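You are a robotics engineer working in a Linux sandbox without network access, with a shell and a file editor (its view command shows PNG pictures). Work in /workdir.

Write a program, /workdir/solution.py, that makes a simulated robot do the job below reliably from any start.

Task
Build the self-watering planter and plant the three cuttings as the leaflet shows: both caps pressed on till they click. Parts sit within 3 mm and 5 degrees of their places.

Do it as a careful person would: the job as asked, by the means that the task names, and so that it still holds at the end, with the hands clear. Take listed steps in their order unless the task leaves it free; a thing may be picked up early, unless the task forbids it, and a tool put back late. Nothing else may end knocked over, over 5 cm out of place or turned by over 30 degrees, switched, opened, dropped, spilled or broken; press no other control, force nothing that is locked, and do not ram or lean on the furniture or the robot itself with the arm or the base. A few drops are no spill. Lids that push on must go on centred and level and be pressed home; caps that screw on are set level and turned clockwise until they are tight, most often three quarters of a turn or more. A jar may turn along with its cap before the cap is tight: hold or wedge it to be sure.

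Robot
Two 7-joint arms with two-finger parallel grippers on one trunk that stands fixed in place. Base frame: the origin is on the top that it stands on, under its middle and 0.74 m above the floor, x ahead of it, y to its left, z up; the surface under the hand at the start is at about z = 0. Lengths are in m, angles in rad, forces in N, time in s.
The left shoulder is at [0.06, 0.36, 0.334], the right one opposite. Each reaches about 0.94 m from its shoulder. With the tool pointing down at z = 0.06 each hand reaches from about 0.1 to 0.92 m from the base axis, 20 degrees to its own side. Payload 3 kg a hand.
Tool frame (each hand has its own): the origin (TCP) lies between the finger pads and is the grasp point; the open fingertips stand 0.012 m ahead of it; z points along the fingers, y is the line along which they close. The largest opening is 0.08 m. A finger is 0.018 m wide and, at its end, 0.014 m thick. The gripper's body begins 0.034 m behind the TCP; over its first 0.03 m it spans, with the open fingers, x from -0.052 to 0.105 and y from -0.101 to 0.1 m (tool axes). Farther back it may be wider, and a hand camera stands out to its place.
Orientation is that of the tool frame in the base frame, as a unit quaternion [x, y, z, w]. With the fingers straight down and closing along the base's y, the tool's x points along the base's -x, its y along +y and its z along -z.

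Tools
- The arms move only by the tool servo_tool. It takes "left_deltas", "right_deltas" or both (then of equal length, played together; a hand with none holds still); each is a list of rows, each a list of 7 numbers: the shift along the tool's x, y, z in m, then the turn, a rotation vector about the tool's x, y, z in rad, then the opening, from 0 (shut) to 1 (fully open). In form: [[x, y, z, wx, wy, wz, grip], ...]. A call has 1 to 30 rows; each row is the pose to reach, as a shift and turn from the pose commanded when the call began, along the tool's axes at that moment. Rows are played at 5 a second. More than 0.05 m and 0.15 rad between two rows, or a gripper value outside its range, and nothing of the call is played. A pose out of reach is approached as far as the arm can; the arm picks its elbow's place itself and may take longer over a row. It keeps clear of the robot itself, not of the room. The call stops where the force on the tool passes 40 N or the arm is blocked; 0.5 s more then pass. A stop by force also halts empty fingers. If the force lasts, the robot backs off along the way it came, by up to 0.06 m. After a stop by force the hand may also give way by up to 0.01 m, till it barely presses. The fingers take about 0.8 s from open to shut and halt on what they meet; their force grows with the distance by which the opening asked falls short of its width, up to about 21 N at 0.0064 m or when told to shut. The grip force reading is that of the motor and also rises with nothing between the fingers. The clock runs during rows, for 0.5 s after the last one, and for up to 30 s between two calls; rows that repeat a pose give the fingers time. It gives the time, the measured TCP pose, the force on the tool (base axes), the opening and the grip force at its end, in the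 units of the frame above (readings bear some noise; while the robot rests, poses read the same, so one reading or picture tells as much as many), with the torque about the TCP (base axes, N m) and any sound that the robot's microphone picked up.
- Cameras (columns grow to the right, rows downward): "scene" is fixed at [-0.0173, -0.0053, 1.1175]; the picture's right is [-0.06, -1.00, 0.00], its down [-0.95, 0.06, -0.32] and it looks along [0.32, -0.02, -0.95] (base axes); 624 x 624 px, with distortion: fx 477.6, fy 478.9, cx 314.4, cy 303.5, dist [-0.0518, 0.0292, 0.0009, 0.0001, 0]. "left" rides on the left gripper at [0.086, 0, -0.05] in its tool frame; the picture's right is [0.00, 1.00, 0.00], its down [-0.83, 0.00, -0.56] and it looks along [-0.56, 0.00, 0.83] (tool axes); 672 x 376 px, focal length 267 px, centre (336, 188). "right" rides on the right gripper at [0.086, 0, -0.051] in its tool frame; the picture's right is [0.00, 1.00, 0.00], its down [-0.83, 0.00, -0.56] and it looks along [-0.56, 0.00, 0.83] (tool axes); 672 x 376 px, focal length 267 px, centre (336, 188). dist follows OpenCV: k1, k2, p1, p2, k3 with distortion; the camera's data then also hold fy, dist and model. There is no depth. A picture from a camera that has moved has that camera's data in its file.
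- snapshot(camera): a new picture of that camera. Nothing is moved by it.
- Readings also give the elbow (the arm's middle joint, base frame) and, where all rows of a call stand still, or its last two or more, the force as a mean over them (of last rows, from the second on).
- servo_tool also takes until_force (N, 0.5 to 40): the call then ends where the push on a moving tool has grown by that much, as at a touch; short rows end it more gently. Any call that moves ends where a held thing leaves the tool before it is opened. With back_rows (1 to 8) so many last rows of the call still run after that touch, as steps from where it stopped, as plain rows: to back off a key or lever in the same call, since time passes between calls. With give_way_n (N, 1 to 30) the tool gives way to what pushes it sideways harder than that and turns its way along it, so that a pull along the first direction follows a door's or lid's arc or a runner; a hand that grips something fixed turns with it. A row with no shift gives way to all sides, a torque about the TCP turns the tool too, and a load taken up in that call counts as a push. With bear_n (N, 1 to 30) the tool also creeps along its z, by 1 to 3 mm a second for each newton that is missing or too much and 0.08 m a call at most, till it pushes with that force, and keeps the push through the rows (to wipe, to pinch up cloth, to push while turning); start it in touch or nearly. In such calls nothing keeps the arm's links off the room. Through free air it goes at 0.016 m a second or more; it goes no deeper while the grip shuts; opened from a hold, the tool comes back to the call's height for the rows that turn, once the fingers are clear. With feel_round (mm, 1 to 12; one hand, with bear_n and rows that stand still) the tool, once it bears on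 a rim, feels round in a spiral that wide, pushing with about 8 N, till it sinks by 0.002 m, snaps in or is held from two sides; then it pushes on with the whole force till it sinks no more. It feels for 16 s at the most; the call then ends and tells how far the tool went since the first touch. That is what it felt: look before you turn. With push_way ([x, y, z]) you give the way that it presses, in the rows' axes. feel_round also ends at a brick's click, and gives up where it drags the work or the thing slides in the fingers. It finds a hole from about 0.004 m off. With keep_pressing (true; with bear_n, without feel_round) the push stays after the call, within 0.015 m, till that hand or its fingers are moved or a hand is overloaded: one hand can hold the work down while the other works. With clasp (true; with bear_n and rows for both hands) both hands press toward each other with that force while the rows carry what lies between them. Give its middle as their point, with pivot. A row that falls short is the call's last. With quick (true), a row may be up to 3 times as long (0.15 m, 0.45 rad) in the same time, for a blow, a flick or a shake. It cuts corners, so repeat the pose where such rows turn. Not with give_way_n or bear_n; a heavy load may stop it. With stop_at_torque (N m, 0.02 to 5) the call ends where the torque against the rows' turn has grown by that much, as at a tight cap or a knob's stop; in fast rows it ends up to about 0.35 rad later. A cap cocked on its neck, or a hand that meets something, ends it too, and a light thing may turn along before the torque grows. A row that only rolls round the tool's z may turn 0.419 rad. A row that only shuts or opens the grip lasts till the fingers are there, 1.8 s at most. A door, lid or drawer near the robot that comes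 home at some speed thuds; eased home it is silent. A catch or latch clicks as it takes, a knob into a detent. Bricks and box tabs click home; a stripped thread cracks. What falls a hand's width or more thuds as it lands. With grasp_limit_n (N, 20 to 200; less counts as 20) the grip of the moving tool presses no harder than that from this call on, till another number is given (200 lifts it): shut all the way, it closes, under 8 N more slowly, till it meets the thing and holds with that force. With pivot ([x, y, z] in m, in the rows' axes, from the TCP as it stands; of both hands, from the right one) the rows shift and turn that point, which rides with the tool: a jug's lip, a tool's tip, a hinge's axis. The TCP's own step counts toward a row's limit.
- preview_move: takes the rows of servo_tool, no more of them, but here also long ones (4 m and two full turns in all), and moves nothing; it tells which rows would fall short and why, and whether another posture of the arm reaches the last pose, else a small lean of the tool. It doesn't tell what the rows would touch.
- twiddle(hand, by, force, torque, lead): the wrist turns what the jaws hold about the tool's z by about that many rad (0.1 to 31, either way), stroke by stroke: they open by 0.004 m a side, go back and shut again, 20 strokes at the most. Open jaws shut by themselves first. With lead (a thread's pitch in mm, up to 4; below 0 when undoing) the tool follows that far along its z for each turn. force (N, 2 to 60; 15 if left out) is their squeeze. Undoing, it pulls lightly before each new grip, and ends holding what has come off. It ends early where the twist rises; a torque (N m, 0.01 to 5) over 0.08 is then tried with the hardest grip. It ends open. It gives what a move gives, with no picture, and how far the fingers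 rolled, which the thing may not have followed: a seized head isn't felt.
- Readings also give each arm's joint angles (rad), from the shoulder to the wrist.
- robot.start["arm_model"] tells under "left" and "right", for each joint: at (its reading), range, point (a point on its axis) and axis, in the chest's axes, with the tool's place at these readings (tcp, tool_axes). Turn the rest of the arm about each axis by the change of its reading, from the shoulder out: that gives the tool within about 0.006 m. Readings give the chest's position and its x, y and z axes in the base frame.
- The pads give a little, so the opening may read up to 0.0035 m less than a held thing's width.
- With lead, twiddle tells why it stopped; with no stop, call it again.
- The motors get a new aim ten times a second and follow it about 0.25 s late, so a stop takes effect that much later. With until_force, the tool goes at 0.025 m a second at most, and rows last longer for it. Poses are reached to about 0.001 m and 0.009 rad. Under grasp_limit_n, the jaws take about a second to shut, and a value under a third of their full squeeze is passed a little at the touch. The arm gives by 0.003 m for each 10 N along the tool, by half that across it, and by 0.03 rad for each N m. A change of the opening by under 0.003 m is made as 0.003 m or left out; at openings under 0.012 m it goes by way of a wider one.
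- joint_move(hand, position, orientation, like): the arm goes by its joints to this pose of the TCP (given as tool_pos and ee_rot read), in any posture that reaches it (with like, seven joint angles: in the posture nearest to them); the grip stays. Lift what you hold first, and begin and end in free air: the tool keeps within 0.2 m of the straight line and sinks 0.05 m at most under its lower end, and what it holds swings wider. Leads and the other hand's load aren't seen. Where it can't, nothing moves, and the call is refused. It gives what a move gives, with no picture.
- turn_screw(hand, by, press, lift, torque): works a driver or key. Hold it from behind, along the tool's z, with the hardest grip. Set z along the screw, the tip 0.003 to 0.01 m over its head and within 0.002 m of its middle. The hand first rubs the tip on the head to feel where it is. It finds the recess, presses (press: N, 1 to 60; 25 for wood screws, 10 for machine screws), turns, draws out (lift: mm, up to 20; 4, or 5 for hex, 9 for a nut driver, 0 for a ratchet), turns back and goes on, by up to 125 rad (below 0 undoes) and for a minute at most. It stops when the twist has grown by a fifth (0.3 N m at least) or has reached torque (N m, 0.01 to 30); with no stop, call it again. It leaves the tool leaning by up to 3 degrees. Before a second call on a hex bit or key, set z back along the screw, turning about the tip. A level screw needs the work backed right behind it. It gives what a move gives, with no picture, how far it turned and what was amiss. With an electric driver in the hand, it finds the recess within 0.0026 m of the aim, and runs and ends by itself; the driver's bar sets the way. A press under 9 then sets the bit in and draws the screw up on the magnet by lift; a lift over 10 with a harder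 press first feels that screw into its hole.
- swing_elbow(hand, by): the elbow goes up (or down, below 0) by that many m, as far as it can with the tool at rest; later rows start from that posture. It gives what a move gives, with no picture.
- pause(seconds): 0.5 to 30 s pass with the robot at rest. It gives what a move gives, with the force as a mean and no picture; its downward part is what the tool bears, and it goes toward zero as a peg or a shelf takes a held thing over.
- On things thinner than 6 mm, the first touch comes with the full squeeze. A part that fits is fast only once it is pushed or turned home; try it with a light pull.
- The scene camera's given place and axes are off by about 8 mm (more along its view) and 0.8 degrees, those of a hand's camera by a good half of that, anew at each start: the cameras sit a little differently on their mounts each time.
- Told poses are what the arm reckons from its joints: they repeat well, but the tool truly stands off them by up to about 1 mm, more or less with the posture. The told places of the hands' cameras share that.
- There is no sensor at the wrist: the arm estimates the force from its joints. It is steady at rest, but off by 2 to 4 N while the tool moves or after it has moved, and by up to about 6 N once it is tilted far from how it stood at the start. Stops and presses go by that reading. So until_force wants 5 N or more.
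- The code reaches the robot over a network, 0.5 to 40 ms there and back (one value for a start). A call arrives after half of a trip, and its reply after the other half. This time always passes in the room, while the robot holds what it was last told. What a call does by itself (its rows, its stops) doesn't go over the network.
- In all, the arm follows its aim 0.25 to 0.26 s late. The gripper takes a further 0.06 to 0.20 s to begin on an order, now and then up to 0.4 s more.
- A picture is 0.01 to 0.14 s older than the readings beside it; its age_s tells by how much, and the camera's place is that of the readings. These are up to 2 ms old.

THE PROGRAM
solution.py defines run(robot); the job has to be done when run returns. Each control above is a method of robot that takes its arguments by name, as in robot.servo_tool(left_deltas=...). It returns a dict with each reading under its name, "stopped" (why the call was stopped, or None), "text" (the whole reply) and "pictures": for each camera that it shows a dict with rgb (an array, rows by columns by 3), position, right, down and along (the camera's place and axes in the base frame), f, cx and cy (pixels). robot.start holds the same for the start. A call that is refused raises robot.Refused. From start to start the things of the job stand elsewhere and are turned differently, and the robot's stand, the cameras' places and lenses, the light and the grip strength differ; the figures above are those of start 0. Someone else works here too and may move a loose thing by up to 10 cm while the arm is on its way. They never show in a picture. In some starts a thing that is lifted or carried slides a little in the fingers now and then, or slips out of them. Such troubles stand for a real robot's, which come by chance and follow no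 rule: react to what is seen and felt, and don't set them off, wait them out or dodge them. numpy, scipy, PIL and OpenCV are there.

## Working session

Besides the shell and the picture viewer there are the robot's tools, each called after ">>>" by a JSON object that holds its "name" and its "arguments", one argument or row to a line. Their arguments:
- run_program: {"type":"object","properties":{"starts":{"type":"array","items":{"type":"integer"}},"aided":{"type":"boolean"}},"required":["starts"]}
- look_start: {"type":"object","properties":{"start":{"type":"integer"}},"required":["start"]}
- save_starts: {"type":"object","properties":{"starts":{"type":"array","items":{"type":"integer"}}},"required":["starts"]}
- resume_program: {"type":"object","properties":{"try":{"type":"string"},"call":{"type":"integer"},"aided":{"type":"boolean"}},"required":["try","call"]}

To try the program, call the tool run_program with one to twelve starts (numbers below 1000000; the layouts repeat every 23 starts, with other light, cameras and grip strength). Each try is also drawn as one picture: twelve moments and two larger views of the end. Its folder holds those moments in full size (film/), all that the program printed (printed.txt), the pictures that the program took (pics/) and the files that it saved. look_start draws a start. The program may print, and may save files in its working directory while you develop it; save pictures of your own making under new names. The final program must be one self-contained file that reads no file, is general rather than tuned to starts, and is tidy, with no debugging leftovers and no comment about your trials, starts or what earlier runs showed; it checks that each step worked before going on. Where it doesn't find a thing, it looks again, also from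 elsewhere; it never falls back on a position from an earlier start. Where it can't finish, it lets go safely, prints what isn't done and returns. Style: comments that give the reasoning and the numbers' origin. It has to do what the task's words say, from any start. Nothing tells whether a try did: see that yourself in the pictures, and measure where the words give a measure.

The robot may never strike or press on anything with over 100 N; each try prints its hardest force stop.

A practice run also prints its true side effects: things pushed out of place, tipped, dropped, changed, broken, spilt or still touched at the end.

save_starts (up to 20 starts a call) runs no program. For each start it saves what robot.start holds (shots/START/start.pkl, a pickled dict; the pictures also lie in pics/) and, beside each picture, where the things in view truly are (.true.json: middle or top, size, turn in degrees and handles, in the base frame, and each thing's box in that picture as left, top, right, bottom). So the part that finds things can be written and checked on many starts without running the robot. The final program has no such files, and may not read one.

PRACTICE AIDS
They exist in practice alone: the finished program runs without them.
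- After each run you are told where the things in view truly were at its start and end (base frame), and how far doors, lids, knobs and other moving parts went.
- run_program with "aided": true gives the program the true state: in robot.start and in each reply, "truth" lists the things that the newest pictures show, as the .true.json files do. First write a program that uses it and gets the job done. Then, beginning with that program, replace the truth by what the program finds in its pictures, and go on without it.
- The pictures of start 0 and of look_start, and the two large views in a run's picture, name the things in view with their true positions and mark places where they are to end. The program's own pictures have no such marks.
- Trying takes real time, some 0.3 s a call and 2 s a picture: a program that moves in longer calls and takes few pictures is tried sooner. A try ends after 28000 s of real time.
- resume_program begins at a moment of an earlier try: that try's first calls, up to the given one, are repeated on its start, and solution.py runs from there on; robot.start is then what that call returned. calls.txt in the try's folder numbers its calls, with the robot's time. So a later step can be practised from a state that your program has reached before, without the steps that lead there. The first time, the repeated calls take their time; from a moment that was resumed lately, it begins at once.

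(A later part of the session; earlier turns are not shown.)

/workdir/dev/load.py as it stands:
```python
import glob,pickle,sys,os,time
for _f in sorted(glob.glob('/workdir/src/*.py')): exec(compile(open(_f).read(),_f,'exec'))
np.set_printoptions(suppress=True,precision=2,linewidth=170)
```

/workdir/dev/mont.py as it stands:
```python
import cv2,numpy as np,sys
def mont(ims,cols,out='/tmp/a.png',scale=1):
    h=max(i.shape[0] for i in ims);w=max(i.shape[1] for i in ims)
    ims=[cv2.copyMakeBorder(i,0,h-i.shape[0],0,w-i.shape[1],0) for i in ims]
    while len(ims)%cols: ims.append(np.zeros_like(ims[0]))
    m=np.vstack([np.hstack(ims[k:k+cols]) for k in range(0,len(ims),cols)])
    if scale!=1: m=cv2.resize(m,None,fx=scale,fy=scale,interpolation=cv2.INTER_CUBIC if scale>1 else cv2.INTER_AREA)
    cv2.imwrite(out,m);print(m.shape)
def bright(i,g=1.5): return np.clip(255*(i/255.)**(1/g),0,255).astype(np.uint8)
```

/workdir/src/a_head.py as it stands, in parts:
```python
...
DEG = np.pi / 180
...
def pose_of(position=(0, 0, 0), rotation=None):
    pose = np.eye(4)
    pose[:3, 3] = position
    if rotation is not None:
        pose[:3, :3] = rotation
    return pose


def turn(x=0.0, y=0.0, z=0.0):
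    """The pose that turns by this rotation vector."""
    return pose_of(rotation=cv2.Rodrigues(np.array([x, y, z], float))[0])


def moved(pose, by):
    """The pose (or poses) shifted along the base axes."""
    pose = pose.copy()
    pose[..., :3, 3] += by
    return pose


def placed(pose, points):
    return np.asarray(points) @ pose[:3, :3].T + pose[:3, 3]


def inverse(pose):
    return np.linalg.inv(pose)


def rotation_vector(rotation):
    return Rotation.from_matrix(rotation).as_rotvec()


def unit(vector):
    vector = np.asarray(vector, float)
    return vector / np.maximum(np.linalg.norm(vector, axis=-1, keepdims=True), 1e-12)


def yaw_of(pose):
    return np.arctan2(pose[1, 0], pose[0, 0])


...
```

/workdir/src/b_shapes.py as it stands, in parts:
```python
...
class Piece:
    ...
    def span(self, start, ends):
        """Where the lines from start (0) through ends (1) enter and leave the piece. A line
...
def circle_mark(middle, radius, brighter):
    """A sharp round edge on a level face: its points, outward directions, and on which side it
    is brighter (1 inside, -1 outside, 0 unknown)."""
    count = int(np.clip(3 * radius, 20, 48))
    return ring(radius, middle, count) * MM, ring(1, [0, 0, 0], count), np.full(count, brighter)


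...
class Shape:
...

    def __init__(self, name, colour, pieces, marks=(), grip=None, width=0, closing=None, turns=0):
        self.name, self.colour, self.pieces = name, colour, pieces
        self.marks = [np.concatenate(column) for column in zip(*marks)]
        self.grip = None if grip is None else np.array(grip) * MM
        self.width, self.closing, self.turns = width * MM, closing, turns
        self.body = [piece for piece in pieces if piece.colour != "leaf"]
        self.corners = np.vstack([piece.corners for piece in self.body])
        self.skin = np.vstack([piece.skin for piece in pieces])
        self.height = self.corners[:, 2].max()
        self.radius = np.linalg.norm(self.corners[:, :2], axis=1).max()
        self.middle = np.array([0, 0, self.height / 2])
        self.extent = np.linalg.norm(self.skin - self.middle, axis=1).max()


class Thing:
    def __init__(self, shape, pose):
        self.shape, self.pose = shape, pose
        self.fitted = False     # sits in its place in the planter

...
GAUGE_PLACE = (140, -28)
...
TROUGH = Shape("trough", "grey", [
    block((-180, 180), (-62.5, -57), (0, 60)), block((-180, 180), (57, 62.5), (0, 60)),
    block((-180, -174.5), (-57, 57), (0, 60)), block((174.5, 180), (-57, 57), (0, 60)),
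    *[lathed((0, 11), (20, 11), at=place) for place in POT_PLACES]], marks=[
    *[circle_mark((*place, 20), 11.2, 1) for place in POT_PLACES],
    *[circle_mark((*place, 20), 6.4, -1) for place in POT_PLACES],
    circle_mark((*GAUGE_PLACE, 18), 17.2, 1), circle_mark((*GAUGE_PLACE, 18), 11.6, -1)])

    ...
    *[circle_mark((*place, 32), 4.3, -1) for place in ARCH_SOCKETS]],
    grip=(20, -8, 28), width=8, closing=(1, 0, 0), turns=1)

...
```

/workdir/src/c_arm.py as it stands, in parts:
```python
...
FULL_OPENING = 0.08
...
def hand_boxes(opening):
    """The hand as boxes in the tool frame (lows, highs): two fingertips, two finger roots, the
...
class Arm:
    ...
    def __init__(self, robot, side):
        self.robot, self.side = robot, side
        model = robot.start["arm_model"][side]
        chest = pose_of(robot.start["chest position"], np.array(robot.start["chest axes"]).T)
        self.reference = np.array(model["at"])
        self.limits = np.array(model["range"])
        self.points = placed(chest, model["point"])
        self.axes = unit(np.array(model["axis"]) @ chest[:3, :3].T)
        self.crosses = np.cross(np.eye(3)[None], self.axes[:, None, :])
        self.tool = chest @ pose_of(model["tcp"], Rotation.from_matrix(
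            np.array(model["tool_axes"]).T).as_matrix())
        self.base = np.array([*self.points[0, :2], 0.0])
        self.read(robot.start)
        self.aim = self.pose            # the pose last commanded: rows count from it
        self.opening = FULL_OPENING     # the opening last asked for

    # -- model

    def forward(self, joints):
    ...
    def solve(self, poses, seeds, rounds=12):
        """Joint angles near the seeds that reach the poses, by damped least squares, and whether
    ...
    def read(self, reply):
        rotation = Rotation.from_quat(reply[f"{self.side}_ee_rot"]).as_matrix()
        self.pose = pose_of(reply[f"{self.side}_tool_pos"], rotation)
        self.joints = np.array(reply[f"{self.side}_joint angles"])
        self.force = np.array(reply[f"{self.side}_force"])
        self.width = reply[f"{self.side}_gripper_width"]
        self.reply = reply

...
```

View /tmp/a.png

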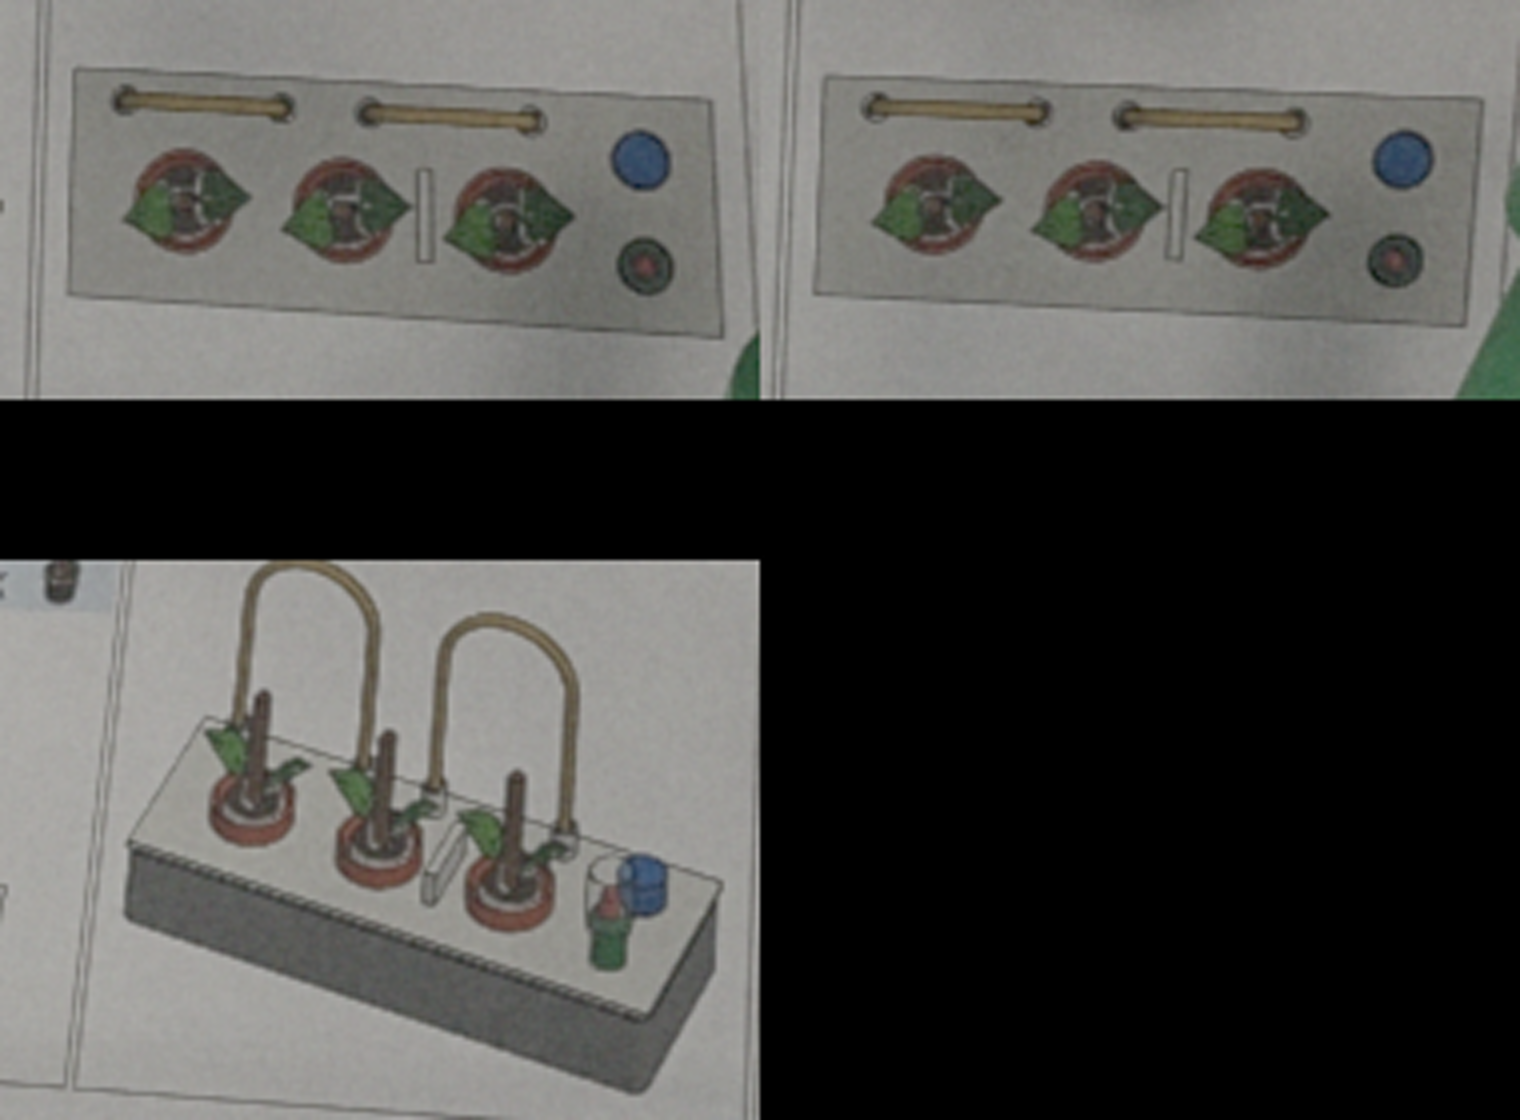

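View /tmp/b.png

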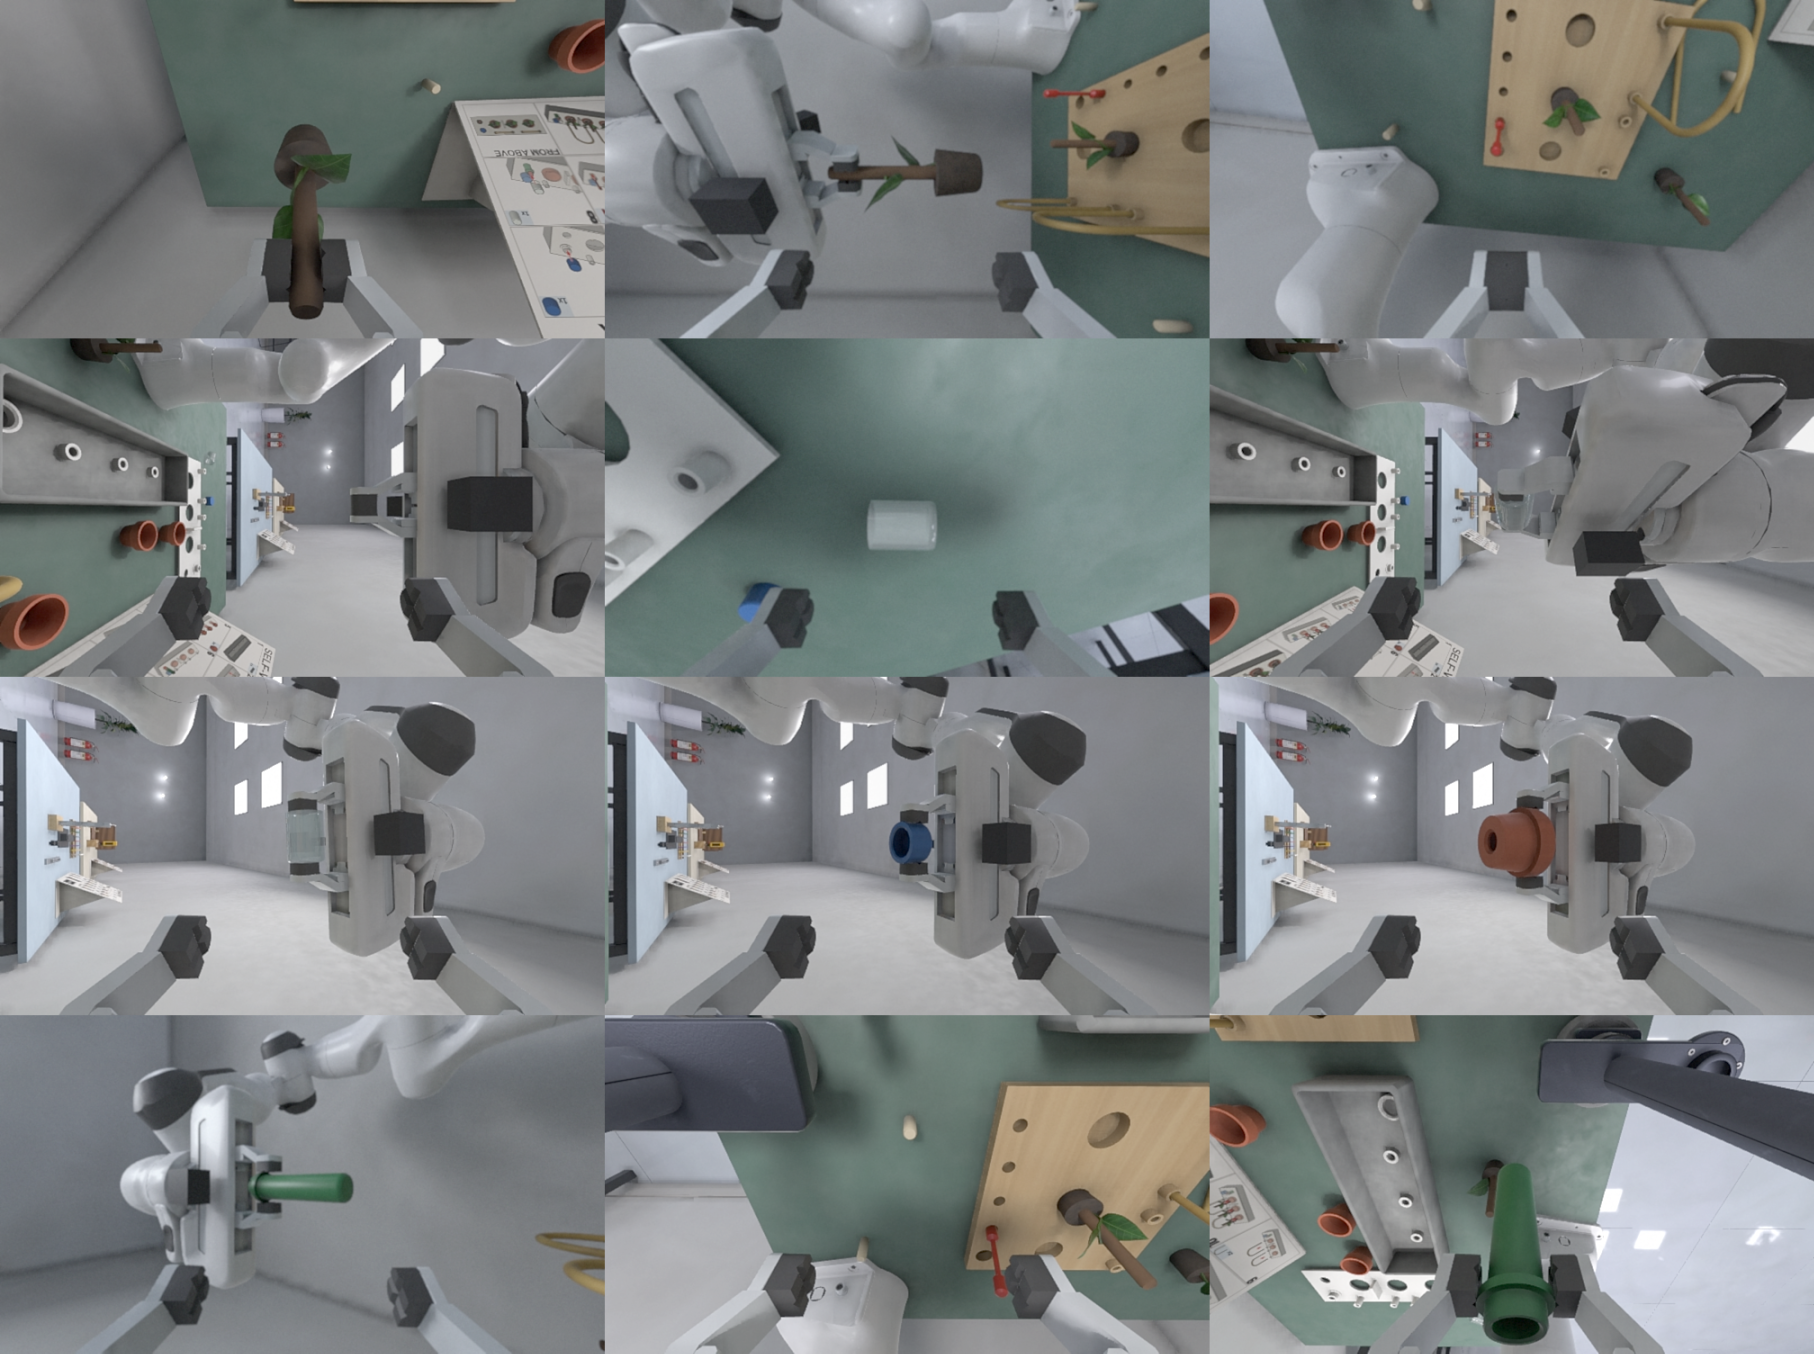

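```bash
cd /workdir && df -h . | tail -1 && du -sh runs shots && ls runs/007_start8/pics | head -8 && cat runs/007_start8/pics/$(ls runs/007_start8/pics | grep json | sed -n 4p) | head -c 900; echo; head -c 1500 runs/008_start8/calls.txt; echo; grep -c . runs/008_start8/calls.txt; grep joint_move runs/008_start8/calls.txt | cut -c1-200 | head; cat dev/e5.py | head -70; head -c 2500 runs/008_start8/printed.txt
```

```text
/dev/vda        252G  1.6G   80G   2% /
136M	runs
106M	shots
000_left.json
000_left.png
000_right.json
000_right.png
000_scene.json
000_scene.png
005_left.json
005_left.png
{"position": [0.273, -0.0001, 0.3305], "right": [-0.0057, 1.0, 0.0033], "down": [0.9973, 0.0055, 0.073], "along": [0.073, 0.0036, -0.9973], "f": 267.3, "cx": 336.0, "cy": 188.0, "age_s": 0.111}
1 2.2 s joint_move
2 4.5 s joint_move
3 4.5 s snapshot
4 5.3 s servo_tool
5 5.3 s snapshot
6 6.0 s servo_tool
7 6.0 s snapshot
8 6.8 s servo_tool
9 6.8 s snapshot
10 7.5 s servo_tool
11 7.5 s snapshot
12 8.2 s servo_tool
13 8.3 s snapshot
14 9.0 s servo_tool
15 9.0 s snapshot
16 9.7 s servo_tool
17 9.8 s snapshot
18 10.5 s servo_tool
19 10.5 s snapshot
20 11.2 s servo_tool
21 11.2 s snapshot
22 12.0 s servo_tool
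23 12.0 s snapshot
24 12.7 s servo_tool
25 12.7 s snapshot
26 13.4 s servo_tool
27 13.5 s snapshot
28 14.2 s servo_tool
29 14.2 s snapshot
30 14.9 s servo_tool
31 15.0 s snapshot
32 16.3 s servo_tool
33 16.3 s snapshot
34 17.6 s servo_tool
35 17.6 s snapshot
36 19.0 s servo_tool
37 19.0 s snapshot
38 20.3 s servo_tool
39 20.3 s snapshot
40 21.3 s servo_tool
41 21.3 s snapshot
42 22.2 s servo_tool
43 22.2 s snapshot
44 23.1 s servo_tool
45 23.2 s snapshot
46 23.9 s servo_tool
47 24.6 s servo_tool
48 25.3 s servo_tool
49 26.1 s servo_tool
50 26.8 s servo_tool
51 27.5 s servo_tool
52 28.2 s servo_tool
53 28.9 s servo_tool
54 29.6 s servo_tool
55 30.4 s servo_tool
56 31.1 s servo_tool
57 31.8 s servo_tool
58 32.5 s servo_tool
59 33.2 s servo_tool
60 33.9 s servo_tool
61 34.6 s servo_tool
62 35.4 s servo_tool
63 36.1 s servo_tool
64 36.8 s servo_tool
65 37.5 s servo_tool
66 38.2 s servo_tool
67 39.0 s servo_tool
68 39.7 s servo_tool
69 40.4 s servo_tool
70 41.1 s servo_tool
71 41.8 s servo_tool
72 42.5 s servo_tool
73 43.3 s servo_tool
74 44.0 s servo_tool
75 44.7 s servo_
461
1 2.2 s joint_move
2 4.5 s joint_move
77 46.8 s joint_move
80 51.8 s joint_move
83 57.7 s joint_move
86 61.9 s joint_move
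89 67.6 s joint_move
92 70.9 s joint_move
95 74.8 s joint_move
98 79.3 s joint_move

import pickle,sys
def save(robot,arm,name):
    o=robot.snapshot(camera=arm.side);pic=o['pictures'][arm.side]
    pickle.dump(dict(pic=pic,truth=o.get('truth'),pose=arm.pose,side=arm.side,width=arm.width),open(name+'.pkl','wb'));return pic
def run(robot):
    np.set_printoptions(suppress=True,precision=2,linewidth=160)
    L,R=Arm(robot,'left'),Arm(robot,'right')
    def jm(a,T,q=None):
        if q is None: q=a.posture(T)[0][0]
        old=a.aim;a.aim=T
        if not a.take_posture(q): a.aim=old;return False
        a.aim=T;return True
    jm(L,tool_pose([.36,.38,.72]))
    T=tool_pose([.35,0,.25]);jm(R,T)
    def err(tag):
        p=robot.snapshot(camera='right')['pictures']['right'];C=np.array([p['right'],p['down'],p['along']]).T
        M=np.array([[0,1,0],[-.8261,0,-.5635],[-.5635,0,.8261]])
        print(tag,(R.pose[:3,3]-R.aim[:3,3])*1000,rotation_vector(C@M@R.aim[:3,:3].T)*1000,R.force)
    err('jm')
    for k in range(4): R.play([R.aim]);err('still')
    for k in range(5): R.play([moved(R.aim,[0,0,-.002])]);err('down2')
    for k in range(5): R.play([moved(R.aim,[.0003,0,0])]);err('x.3')
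    for k in range(4): R.play([moved(R.aim,[0,0,-.002])]*4);err('down2 hold')
    for k in range(3): R.follow([moved(R.aim,[0,0,-.01])],until_force=6);err('until')
    for k in range(30): R.play([moved(R.aim,[0,0,.01*(-1)**k])])
    err('after30')
    # probe the controller's margins: from a gate pose towards poses near the bases and the post
    rng=np.random.default_rng(0);log=[]
    for n in range(260):
        kind=n%3
        if kind==0: a=rng.uniform(-1.3,1.5);r=rng.uniform(.11,.28);p=R.base+[r*np.cos(a),r*np.sin(a),rng.uniform(.02,.11)];yaw=a+rng.uniform(-1.2,1.2);pit=rng.uniform(0,1.4)
        elif kind==1: p=np.array([rng.uniform(.05,.17),rng.uniform(-.15,.15),rng.uniform(.015,.1)]);yaw=rng.uniform(-np.pi,np.pi);pit=rng.uniform(-.3,.8)
        else: a=rng.uniform(-1.6,.6);r=rng.uniform(.11,.2);p=L.base+[r*np.cos(a),r*np.sin(a),rng.uniform(.015,.1)];yaw=rng.uniform(-np.pi,np.pi);pit=rng.uniform(-.3,.8)
        G=tool_pose(p,yaw,pit);gate=moved(G@pose_of([0,0,-.08]),[0,0,.2])
        qg,ok=R.posture(G);q,ok2=R.solve(gate,qg,25)
        if not(ok[0] and ok2[0]) or R.slack(q).min()<.03 or R.slack(qg)[0,6]<.1 or gate[2,3]<.27: continue
        if not jm(R,gate,q[0]): log.append(dict(G=G,gate=gate,q=q[0],qg=qg[0],txt='refused',kind=kind));continue
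        mid=moved(G@pose_of([0,0,-.08]),[0,0,.03])
        t=robot.preview_move(**R.rows([mid,moved(G,[0,0,.03]),G]))['text']
        log.append(dict(G=G,gate=gate,q=R.joints,qg=qg[0],txt=t,kind=kind))
        up=moved(R.aim,[0,0,.1]);R.follow([up])
    pickle.dump((log,L.joints),open('probe.pkl','wb'));print(len(log))
jm [-0.7  0.9 -0.1] [0.4  0.28 1.  ] [ 1.1  0.5 -0.4]
still [-0.2  0.5 -0.2] [1.3  1.86 0.4 ] [ 1.2  0.5 -0.4]
still [-0.2  0.5 -0.2] [1.31 1.72 0.52] [ 1.2  0.5 -0.4]
still [-0.2  0.5 -0.2] [1.31 1.72 0.52] [ 1.1  0.5 -0.3]
still [-0.2  0.5 -0.2] [1.31 1.72 0.52] [ 1.2  0.5 -0.3]
down2 [ 0.   0.2 -0.2] [1.3  2.08 0.73] [0.8 0.5 0.1]
down2 [-0.1  0.1 -0.6] [1.23 1.94 0.61] [0.6 1.2 0. ]
down2 [0.1 0.4 0.2] [1.19 2.08 0.58] [0.9 0.7 1.5]
down2 [-0.1  0.1  0. ] [1.28 2.52 0.61] [0.7 0.7 1.3]
down2 [-0.2  0.2  0. ] [1.42 2.08 0.72] [0.4 1.1 0.8]
x.3 [-0.5  0.2  0.1] [1.51 1.94 0.75] [0.4 1.1 0.8]
x.3 [ 0.5 -0.3  0.1] [1.73 2.16 0.55] [0.2 0.8 0. ]
x.3 [ 0.1 -0.3  0.1] [1.68 2.02 0.73] [0.2 0.7 0. ]
x.3 [-0.2 -0.3  0.1] [1.68 2.02 0.73] [0.2 0.8 0.1]
x.3 [-0.5 -0.3  0.1] [1.68 2.05 0.73] [0.2 0.7 0. ]
down2 hold [-0.3 -0.4  0.6] [1.5  2.08 0.63] [-0.4  0.6 -0.2]
down2 hold [-0.2 -0.1 -0.1] [1.52 1.8  0.97] [-0.2  0.6  0. ]
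down2 hold [-0.1 -0.2 -0.1] [1.63 2.02 0.73] [ 0.5  0.1 -0.1]
down2 hold [-0.1 -0.2  0. ] [1.58 1.72 0.78] [ 1.2  0.2 -0.5]
until [-0.1  0.   0.3] [1.5  1.91 0.68] [ 0.8  0.7 -0.3]
until [-0.   0.2 -0.5] [1.42 2.3  0.77] [0.8 0.2 1.5]
until [-0.   0.  -0.2] [1.61 2.16 0.61] [ 1.4 -0.2  0.5]
after30 [-0.3 -0.   0.1] [1.52 2.22 0.54] [ 0.9 -0.3  0.2]
169
```

```bash
cd /workdir && cat > src/e_view.py <<'EOF'


# ----------------------------------------------------------------------------- pictures

# The hand camera's axes (right, down, along) in the tool frame: it leans 34.3 degrees.
CAMERA_LEAN = 34.3 * DEG
CAMERA_AXES = np.array([[0, 1, 0], [-np.cos(CAMERA_LEAN), 0, -np.sin(CAMERA_LEAN)],
                        [-np.sin(CAMERA_LEAN), 0, np.cos(CAMERA_LEAN)]]).T
CAMERA_PLACE = np.array([0.086, 0, -0.0505])


class View:
    """A picture of a hand's camera, with where it was taken and what of the robot is in it."""

    def __init__(self, arm, picture, balls, held=None):
        self.arm, self.balls = arm, balls
        self.rgb = picture["rgb"]
        axes = np.array([picture["right"], picture["down"], picture["along"]]).T
        self.told = pose_of(picture["position"], Rotation.from_matrix(axes).as_matrix())
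        self.focal = picture["f"]
        self.centre = np.array([picture["cx"], picture["cy"]]) - 0.5    # pixels count from 0
        # The camera's axes are given with one more digit than the tool's.
        self.tool = pose_of(arm.pose[:3, 3], self.told[:3, :3] @ CAMERA_AXES.T)
        self.width = arm.width
        self.held = held and Thing(held.shape, self.tool @ arm.hold)

    @property
    def pose(self):
        return self.told @ self.arm.camera_error

    def local(self, points):
        pose = self.pose
        return (points - pose[:3, 3]) @ pose[:3, :3]

    def pixels(self, points):
        local = self.local(points)
        return self.focal * local[..., :2] / np.maximum(local[..., 2:], 0.001) + self.centre

    def points(self, pixels, depths):
        """The points that lie behind these pixels, this far along the camera's axis."""
        flat = np.c_[(pixels - self.centre) / self.focal, np.ones(len(pixels))]
        return placed(self.pose, flat * np.reshape(depths, (-1, 1)))

    def sample(self, image, pixels):
        pixels = pixels.astype(np.float32)
        return cv2.remap(image, pixels[..., 0], pixels[..., 1], cv2.INTER_LINEAR,
                         borderMode=cv2.BORDER_REPLICATE)

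    def behind_robot(self, points):
        """Whether the fingers or the links stand between the camera and the points."""
        eye = self.pose[:3, 3]
        lows, highs = (corners[:4, None] for corners in hand_boxes(self.width))
        start = placed(inverse(self.tool), eye)
        rays = placed(inverse(self.tool), points) - start + 1e-9
        meets = np.stack([(lows - 0.002 - start) / rays, (highs + 0.002 - start) / rays])
        enter, leave = meets.min(0).max(2), meets.max(0).min(2)
        hidden = ((enter < leave) & (enter < 1.1)).any(0)
        rays, middles = points - eye, self.balls[:, :3] - eye
        lengths = np.sum(rays * rays, 1, keepdims=True)
        towards = rays @ middles.T
        shares = (towards / lengths).clip(0, 1)
        squares = np.sum(middles * middles, 1) - 2 * shares * towards + shares ** 2 * lengths
        return hidden | (squares < self.balls[:, 3] ** 2).any(1)

    def behind_things(self, points, things, reach=0.995):
        """Whether one of the things begins before this share of the way to the points."""
        eye = self.pose[:3, 3]
        hidden = np.zeros(len(points), bool)
        ways = unit(points - eye)
        for thing in things:
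            aside = np.linalg.norm(np.cross(thing.middle - eye, ways), axis=1)
            near = np.flatnonzero(aside < thing.shape.extent)
            if len(near):
                back = inverse(thing.pose)
                start, ends = placed(back, eye), placed(back, points[near])
                for piece in thing.shape.pieces:
                    enter, leave = piece.span(start, ends)
                    hidden[near] |= (enter < leave) & (enter < reach) & (leave > 0)
        return hidden

    def sees(self, points, things=()):
        pixels = self.pixels(points)
        seen = ((self.local(points)[:, 2] > 0.03) & (pixels > 3).all(1)
                & (pixels < np.array(self.rgb.shape[1::-1]) - 4).all(1))
        seen[seen] = ~self.behind_robot(points[seen])
        seen[seen] = ~self.behind_things(points[seen], things)
        return seen

    def edges_of(self, thing, others):
        """Where the picture should show edges of the thing: points on it, the edges' outward
        directions in the picture, and which side is the brighter (see circle_mark)."""
        shape, found = thing.shape, []
        if self.local(thing.middle)[2] < 0.03:
            return np.zeros((0, 3)), np.zeros((0, 2)), np.zeros(0)
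        for piece in shape.outlined:
            corners = placed(thing.pose, piece.corners)
            pixels = self.pixels(corners)
            loop = cv2.convexHull(pixels.astype(np.float32), returnPoints=False)[:, 0]
            loop = np.r_[loop, loop[0]]
            sides = np.diff(pixels[loop], axis=0)
            marks = np.r_[0, np.cumsum(np.linalg.norm(sides, axis=1))]
            places = np.interp(np.arange(0.5, marks[-1], max(2.0, marks[-1] / 160)),
                               marks, np.arange(len(loop)))
            k, share = places.astype(int), (places % 1)[:, None]
            points = corners[loop[k]] * (1 - share) + corners[loop[k + 1]] * share
            normals = unit(sides[k, ::-1] * [1, -1])
            # An outline that lies over another piece of the same thing shows no sure edge.
            beside = self.points(self.pixels(points) + 1.5 * normals, self.local(points)[:, 2])
            free = ~self.behind_things(beside, [thing], reach=np.inf)
            found.append((points[free], normals[free], np.zeros(free.sum())))
        if shape.marks and (self.pose[:3, 3] - thing.middle) @ thing.pose[:3, 2] > 0:
            points = placed(thing.pose, shape.marks[0])
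            outward = shape.marks[1] @ thing.pose[:3, :3].T
            along = self.pixels(points + 1e-4 * np.cross(thing.pose[:3, 2], outward)) - self.pixels(points)
            free = ~self.behind_things(points + 0.001 * thing.pose[:3, 2], [thing])
            found.append((points[free], unit(along[free, ::-1] * [-1, 1]), shape.marks[2][free]))
        if not found:
            return np.zeros((0, 3)), np.zeros((0, 2)), np.zeros(0)
        points, normals, brighter = (np.concatenate(column) for column in zip(*found))
        seen = self.sees(points, others)
        return points[seen], normals[seen], brighter[seen]

    def nearest_edges(self, pixels, normals, brighter, reach):
        """How far out along the normals the clearest edge within reach (px) lies, and whether
        there is one."""
        steps = np.arange(-reach - 2, reach + 2.01, 0.5)
        line = pixels[:, None] + steps[:, None] * normals[:, None]
        aside = (normals[:, ::-1] * [1, -1])[:, None]
        image = self.rgb.astype(np.float32)
        colours = np.mean([self.sample(image, line + k * aside) for k in (-0.7, 0, 0.7)], 0)
        slopes = 2 * gaussian_filter1d(colours, 1.4, axis=1, order=1)       # per pixel
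        strength = np.where(brighter[:, None] == 0, np.linalg.norm(slopes, axis=2),
                            (-brighter[:, None] * slopes.sum(2) / np.sqrt(3)).clip(0))
        peaks = ((strength >= np.roll(strength, 1, 1)) & (strength >= np.roll(strength, -1, 1))
                 & (np.abs(steps) <= reach))
        best = np.argmax(strength * peaks * np.exp(-0.5 * (steps / reach) ** 2), 1)
        best, row = best.clip(1, len(steps) - 2), np.arange(len(pixels))
        before, top, after = (strength[row, best + k] for k in (-1, 0, 1))
        offsets = steps[best] + 0.25 * (before - after) / np.minimum(before - 2 * top + after, -1e-6)
        return offsets, peaks[row, best] & (top > 3)        # grain stays under 3 levels a pixel


def align(thing, views, others, spread, reach=0.006, frame=None, calibrate=None):
    """Moves the thing till its edges lie on those in the views. Returns the share of them that
    is found there and their number.

    spread says how far it may have shifted along, and turned about, the axes of frame (the
    base's, at the thing's middle, if left out); 0 holds it. reach is how far off it may be at
    first. With calibrate, an arm, that arm's camera error is solved for as well.
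    """
    frame = pose_of(thing.middle) if frame is None else frame
    # The unknowns: the thing's shift and turn, the camera's, and how far blur widens outlines.
    spread = np.r_[spread, np.repeat([0.006, 0.01], 3) * (calibrate is not None), 0.3]
    total, support = np.zeros(13), np.zeros(0, bool)
    for share in (1, 1, 0.6, 0.3, 0, 0):
        slopes, errors, scales, found = [], [], [], []
        for view in views:
            hiding = others + ([view.held] if view.held and not thing.held else [])
            points, normals, brighter = view.edges_of(thing, hiding)
            if not len(points):
                continue
            local = view.local(points)
            pixel_reach = round(np.clip(share * reach * view.focal / np.median(local[:, 2]), 2, 14))
            offsets, good = view.nearest_edges(view.pixels(points), normals, brighter, pixel_reach)
            # How a point's picture moves along its normal as the point moves.
            pull = view.focal / local[:, 2:] * np.c_[
                normals, -np.sum(normals * local[:, :2], 1) / local[:, 2]]
            framed = pull @ view.pose[:3, :3].T @ frame[:3, :3]
            slopes.append(np.c_[
                framed, np.cross(placed(inverse(frame), points), framed),
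                -np.c_[pull, np.cross(local, pull)] * (view.arm is calibrate), brighter == 0])
            errors.append(offsets - total[12] * (brighter == 0))
            scales.append(np.full(len(points), pixel_reach / 5))
            found.append(good)
        if not slopes:
            return 0.0, 0
        slopes, errors, scales, found = map(np.concatenate, (slopes, errors, scales, found))
        slopes, step = slopes * spread, np.zeros(13)
        for _ in range(6):
            # Cauchy weights. Neighbouring points err alike, so each counts as if 1.5 px off.
            weights = found / (1 + ((errors - slopes @ step) / scales) ** 2) / 1.5 ** 2
            step = np.linalg.solve(slopes.T * weights @ slopes + np.eye(13),
                                   slopes.T * weights @ errors - total / np.maximum(spread, 1e-9))
        support = found & (np.abs(errors - slopes @ step) < 1)
        step *= spread
        total += step
        thing.pose = frame @ moved(turn(*step[3:6]), step[:3]) @ inverse(frame) @ thing.pose
        if calibrate is not None:
            calibrate.camera_error = calibrate.camera_error @ moved(turn(*step[9:12]), step[6:9])
    return support.mean(), len(support)
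EOF
./py - <<'EOF'
import re
p='/workdir/src/b_shapes.py';s=open(p).read()
s=s.replace('''        self.corners = np.vstack([piece.corners for piece in self.body])
''','''        self.outlined = self.body if outlined else []
        self.corners = np.vstack([piece.corners for piece in self.body])
''').replace('closing=None, turns=0):','closing=None, turns=0, outlined=True):').replace('''        self.fitted = False     # sits''','''        self.held = False
        self.fitted = False     # sits''').replace("circle_mark((*GAUGE_PLACE, 18), 11.6, -1)])","circle_mark((*GAUGE_PLACE, 18), 11.6, -1)], outlined=False)").replace("closing=(1, 0, 0), turns=1)","closing=(1, 0, 0), turns=1, outlined=False)")
open(p,'w').write(s)
p='/workdir/src/c_arm.py';s=open(p).read()
s=s.replace('''        self.opening = FULL_OPENING     # the opening last asked for
''','''        self.opening = FULL_OPENING     # the opening last asked for
        self.camera_error = np.eye(4)   # from the camera's told pose to its true one
        self.hold = np.eye(4)           # the held thing's pose in the tool frame
''')
open(p,'w').write(s)
EOF
cat > dev/oldviews.py <<'EOF'
from load import *
from mont import *
class FakeArm:
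    def __init__(s): s.camera_error=np.eye(4);s.width=.08;s.pose=np.eye(4);s.hold=np.eye(4)
def old(fn,arm):
    d=pickle.load(open(fn,'rb'));arm.pose=pose_of(d['p'],d['R']) if 'p' in d else d['pose'];v=View(arm,d['pic'],np.array([[0,0,-5,.01]]));v.truth=d.get('truth');return v
def draw(v,things,sc=3,box=None,others=(),g=.8):
    im=cv2.resize(np.clip(255*(v.rgb[...,::-1]/255.)**g,0,255).astype(np.uint8),None,fx=sc,fy=sc,interpolation=cv2.INTER_CUBIC);U=[]
    for t in things:
        P,N,B=v.edges_of(t,list(others))
        for u,n in zip((v.pixels(P)+.5)*sc-.5,N):
            cv2.circle(im,tuple(int(round(a)) for a in u),0 if sc<5 else 1,(0,0,255),-1);U.append(u)
    if box=='auto' and U:
        U=np.array(U);a=(U.min(0)-12*sc).clip(0).astype(int);b=(U.max(0)+12*sc).astype(int);return im[a[1]:b[1],a[0]:b[0]]
    return im if box in(None,'auto') else im[box[1]*sc:box[3]*sc,box[0]*sc:box[2]*sc]
def ortho(v,pose,z,xs,ys,res=.0004):
    X,Y=np.meshgrid(np.arange(xs[0],xs[1],res),np.arange(ys[1],ys[0],-res));P=placed(pose,np.dstack([X,Y,0*X+z]))
    return v.sample(v.rgb,v.pixels(P))[...,::-1].copy()
EOF
cat > dev/t1.py <<'EOF'
from oldviews import *
D='runs/007_start8/'
A={s:FakeArm() for s in 'LR'}
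for s in 'LR':
    V=[old(f,A[s]) for f in sorted(glob.glob(D+s+'_tr*.pkl'))]
    T=Thing(TROUGH,pose_of([.293,.003,0])@turn(z=-88*DEG));t0=time.time()
    for r in (.012,.004): print(align(T,V,[],[.02,.02,.002,0,0,.1],r,calibrate=A[s]),end=' ')
    e=A[s].camera_error;print(len(V),T.pose[:3,3]*1e3,yaw_of(T.pose)/DEG,e[:3,3]*1e3,rotation_vector(e[:3,:3])*1e3,time.time()-t0)
print({k:v*1e3 for k,v in pickle.load(open('dev/cal8.pkl','rb')).items()})
V=[old(f,A['R']) for f in sorted(glob.glob(D+'R_bd*.pkl'))];print(len(V),[v.pose[:3,3] for v in V])
B=pose_of([.33,-.345,0])@turn(z=-90*DEG)
ims=[]
for v in V[:4]:
    im=bright(ortho(v,B,.025,(-.14,.14),(-.13,.13)));ims.append(im)
mont(ims,2)
pickle.dump({s:A[s].camera_error for s in A},open('dev/cal8b.pkl','wb'))
EOF
./py dev/t1.py
```

```text
(np.float64(0.9643076923076923), 1625) (np.float64(0.9636923076923077), 1625) 7 [294.84   0.25  -0.01] -89.91630274267595 [ 0.82 -3.46  0.96] [ 2.77  0.57 -6.88] 0.17269468307495117
(np.float64(0.9547647768395657), 1658) (np.float64(0.9547647768395657), 1658) 7 [294.8   -0.05  -0.03] -89.76193206551622 [1.02 0.19 7.94] [ 2.76 -0.37 -2.08] 0.17151355743408203
{'L': array([ 0.96, -3.24,  0.28,  3.69,  0.06, -5.03]), 'R': array([ 1.25,  0.19,  8.39,  2.78, -1.22,  2.23])}
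3 [array([ 0.33, -0.34,  0.44]), array([ 0.33, -0.45,  0.43]), array([ 0.38, -0.34,  0.32])]
(1300, 1400, 3)
```

View /tmp/a.png

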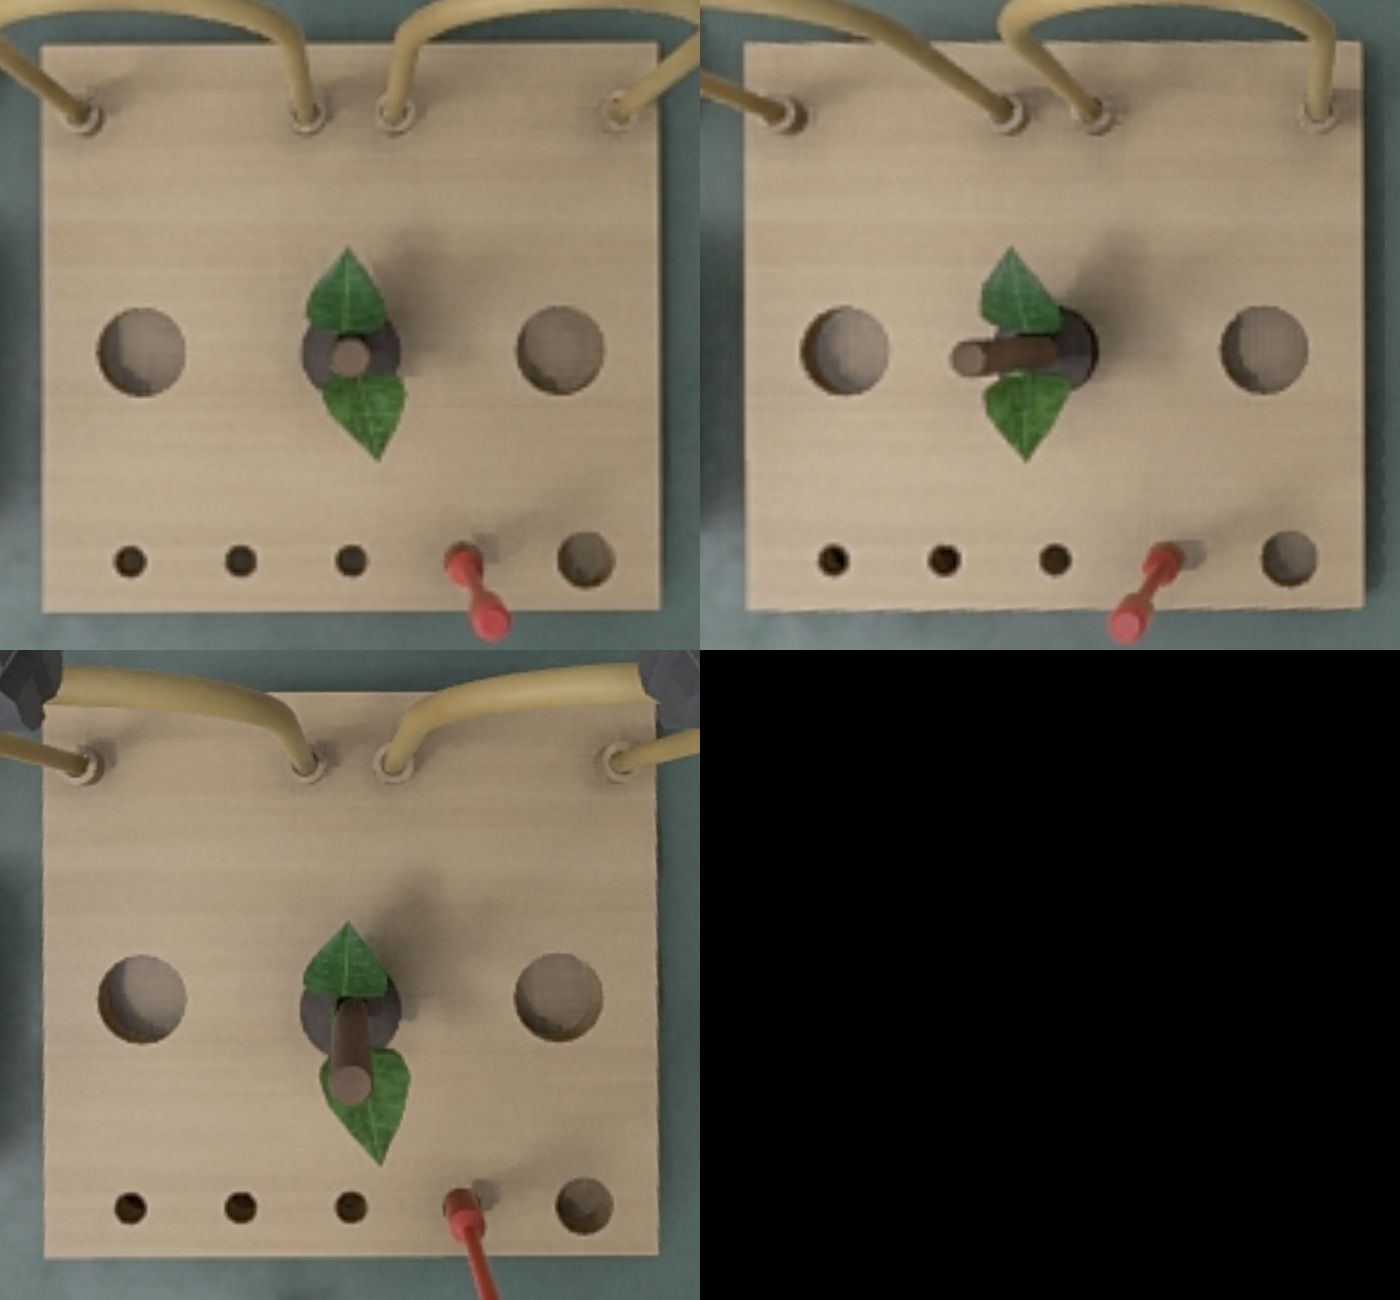

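```bash
cd /workdir && cat > dev/t2.py <<'EOF'
from oldviews import *
D='runs/007_start8/';A={s:FakeArm() for s in 'LR'}
for s,e in pickle.load(open('dev/cal8b.pkl','rb')).items(): A[s].camera_error=e
V=[old(f,A['R']) for f in sorted(glob.glob(D+'R_bd*.pkl'))]
B=pose_of([.33,-.345,0])@turn(z=-90*DEG)
def tri(pts,z=.025):
    M=np.zeros((3,3));b=np.zeros(3)
    for v,(u,w) in zip(V,pts):
        P=placed(B,[-.14+u*.0004,.13-w*.0004,z]);e=v.pose[:3,3];d=unit(P-e);N=np.eye(3)-np.outer(d,d);M+=N;b+=N@e
    return np.linalg.solve(M,b)
C=pose_of([.321,-.346,.005])@turn(z=-5*DEG)
for n,p in dict(lowtip=[(349,247),(310,247),(349,271)],hightip=[(379,461),(325,461),(382,516)],top=[(350,354),(269,358),(352,436)],lowL=[(306,317),(281,307),(304,336)],lowR=[(383,320),(358,320),(386,338)],hiL=[(323,395),(285,400),(320,430)],hiR=[(406,392),(367,395),(410,428)]).items():
    print(n,placed(inverse(C),tri(p))*1e3)
print('float top',tri([(491,623),(426,623)])*1e3)
ims=[]
F=Thing(FLOAT,pose_of([.235,-.39,.005]))
for v in V: ims.append(draw(v,[F],7,'auto'))
a=FakeArm();v=old('runs/006_start2/cutting_side2.pkl',a);ims.append(cv2.resize(bright(v.rgb[85:125,480:565,::-1]),None,fx=8,fy=8,interpolation=cv2.INTER_CUBIC))
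v=old('runs/006_start2/float_pre.pkl',a);F2=Thing(FLOAT,pose_of([.235,-.19,.005]));ims.append(draw(v,[F2],7,'auto'))
v=old('runs/006_start2/wick_pre.pkl',a);ims.append(draw(v,[F2],7,'auto'))
mont(ims,3)
ims=[cv2.resize(bright(cv2.imread(f'runs/006_start2/{n}.png')[b[1]:b[3],b[0]:b[2]]),None,fx=4,fy=4,interpolation=cv2.INTER_CUBIC) for n,b in [('filler_pre',(276,150,396,270)),('filler_held',(256,230,416,376)),('filler_side0',(276,130,396,250)),('gcap_pre',(276,150,396,270)),('gcap_held',(256,230,416,376)),('tube_pre',(276,150,396,290))]]
mont(ims,3,'/tmp/b.png')
EOF
./py dev/t2.py
```

```text
lowtip [35.89  4.66 72.39]
hightip [-35.46 -11.66  90.01]
top [ -1.09   0.55 120.29]
lowL [11.69 17.78 59.26]
lowR [ 11.76 -10.21  56.01]
hiL [-17.43   9.36  70.62]
hiR [-13.33 -19.69  73.27]
float top [ 234.52 -390.09  107.88]
(1230, 2040, 3)
(1168, 1920, 3)
```

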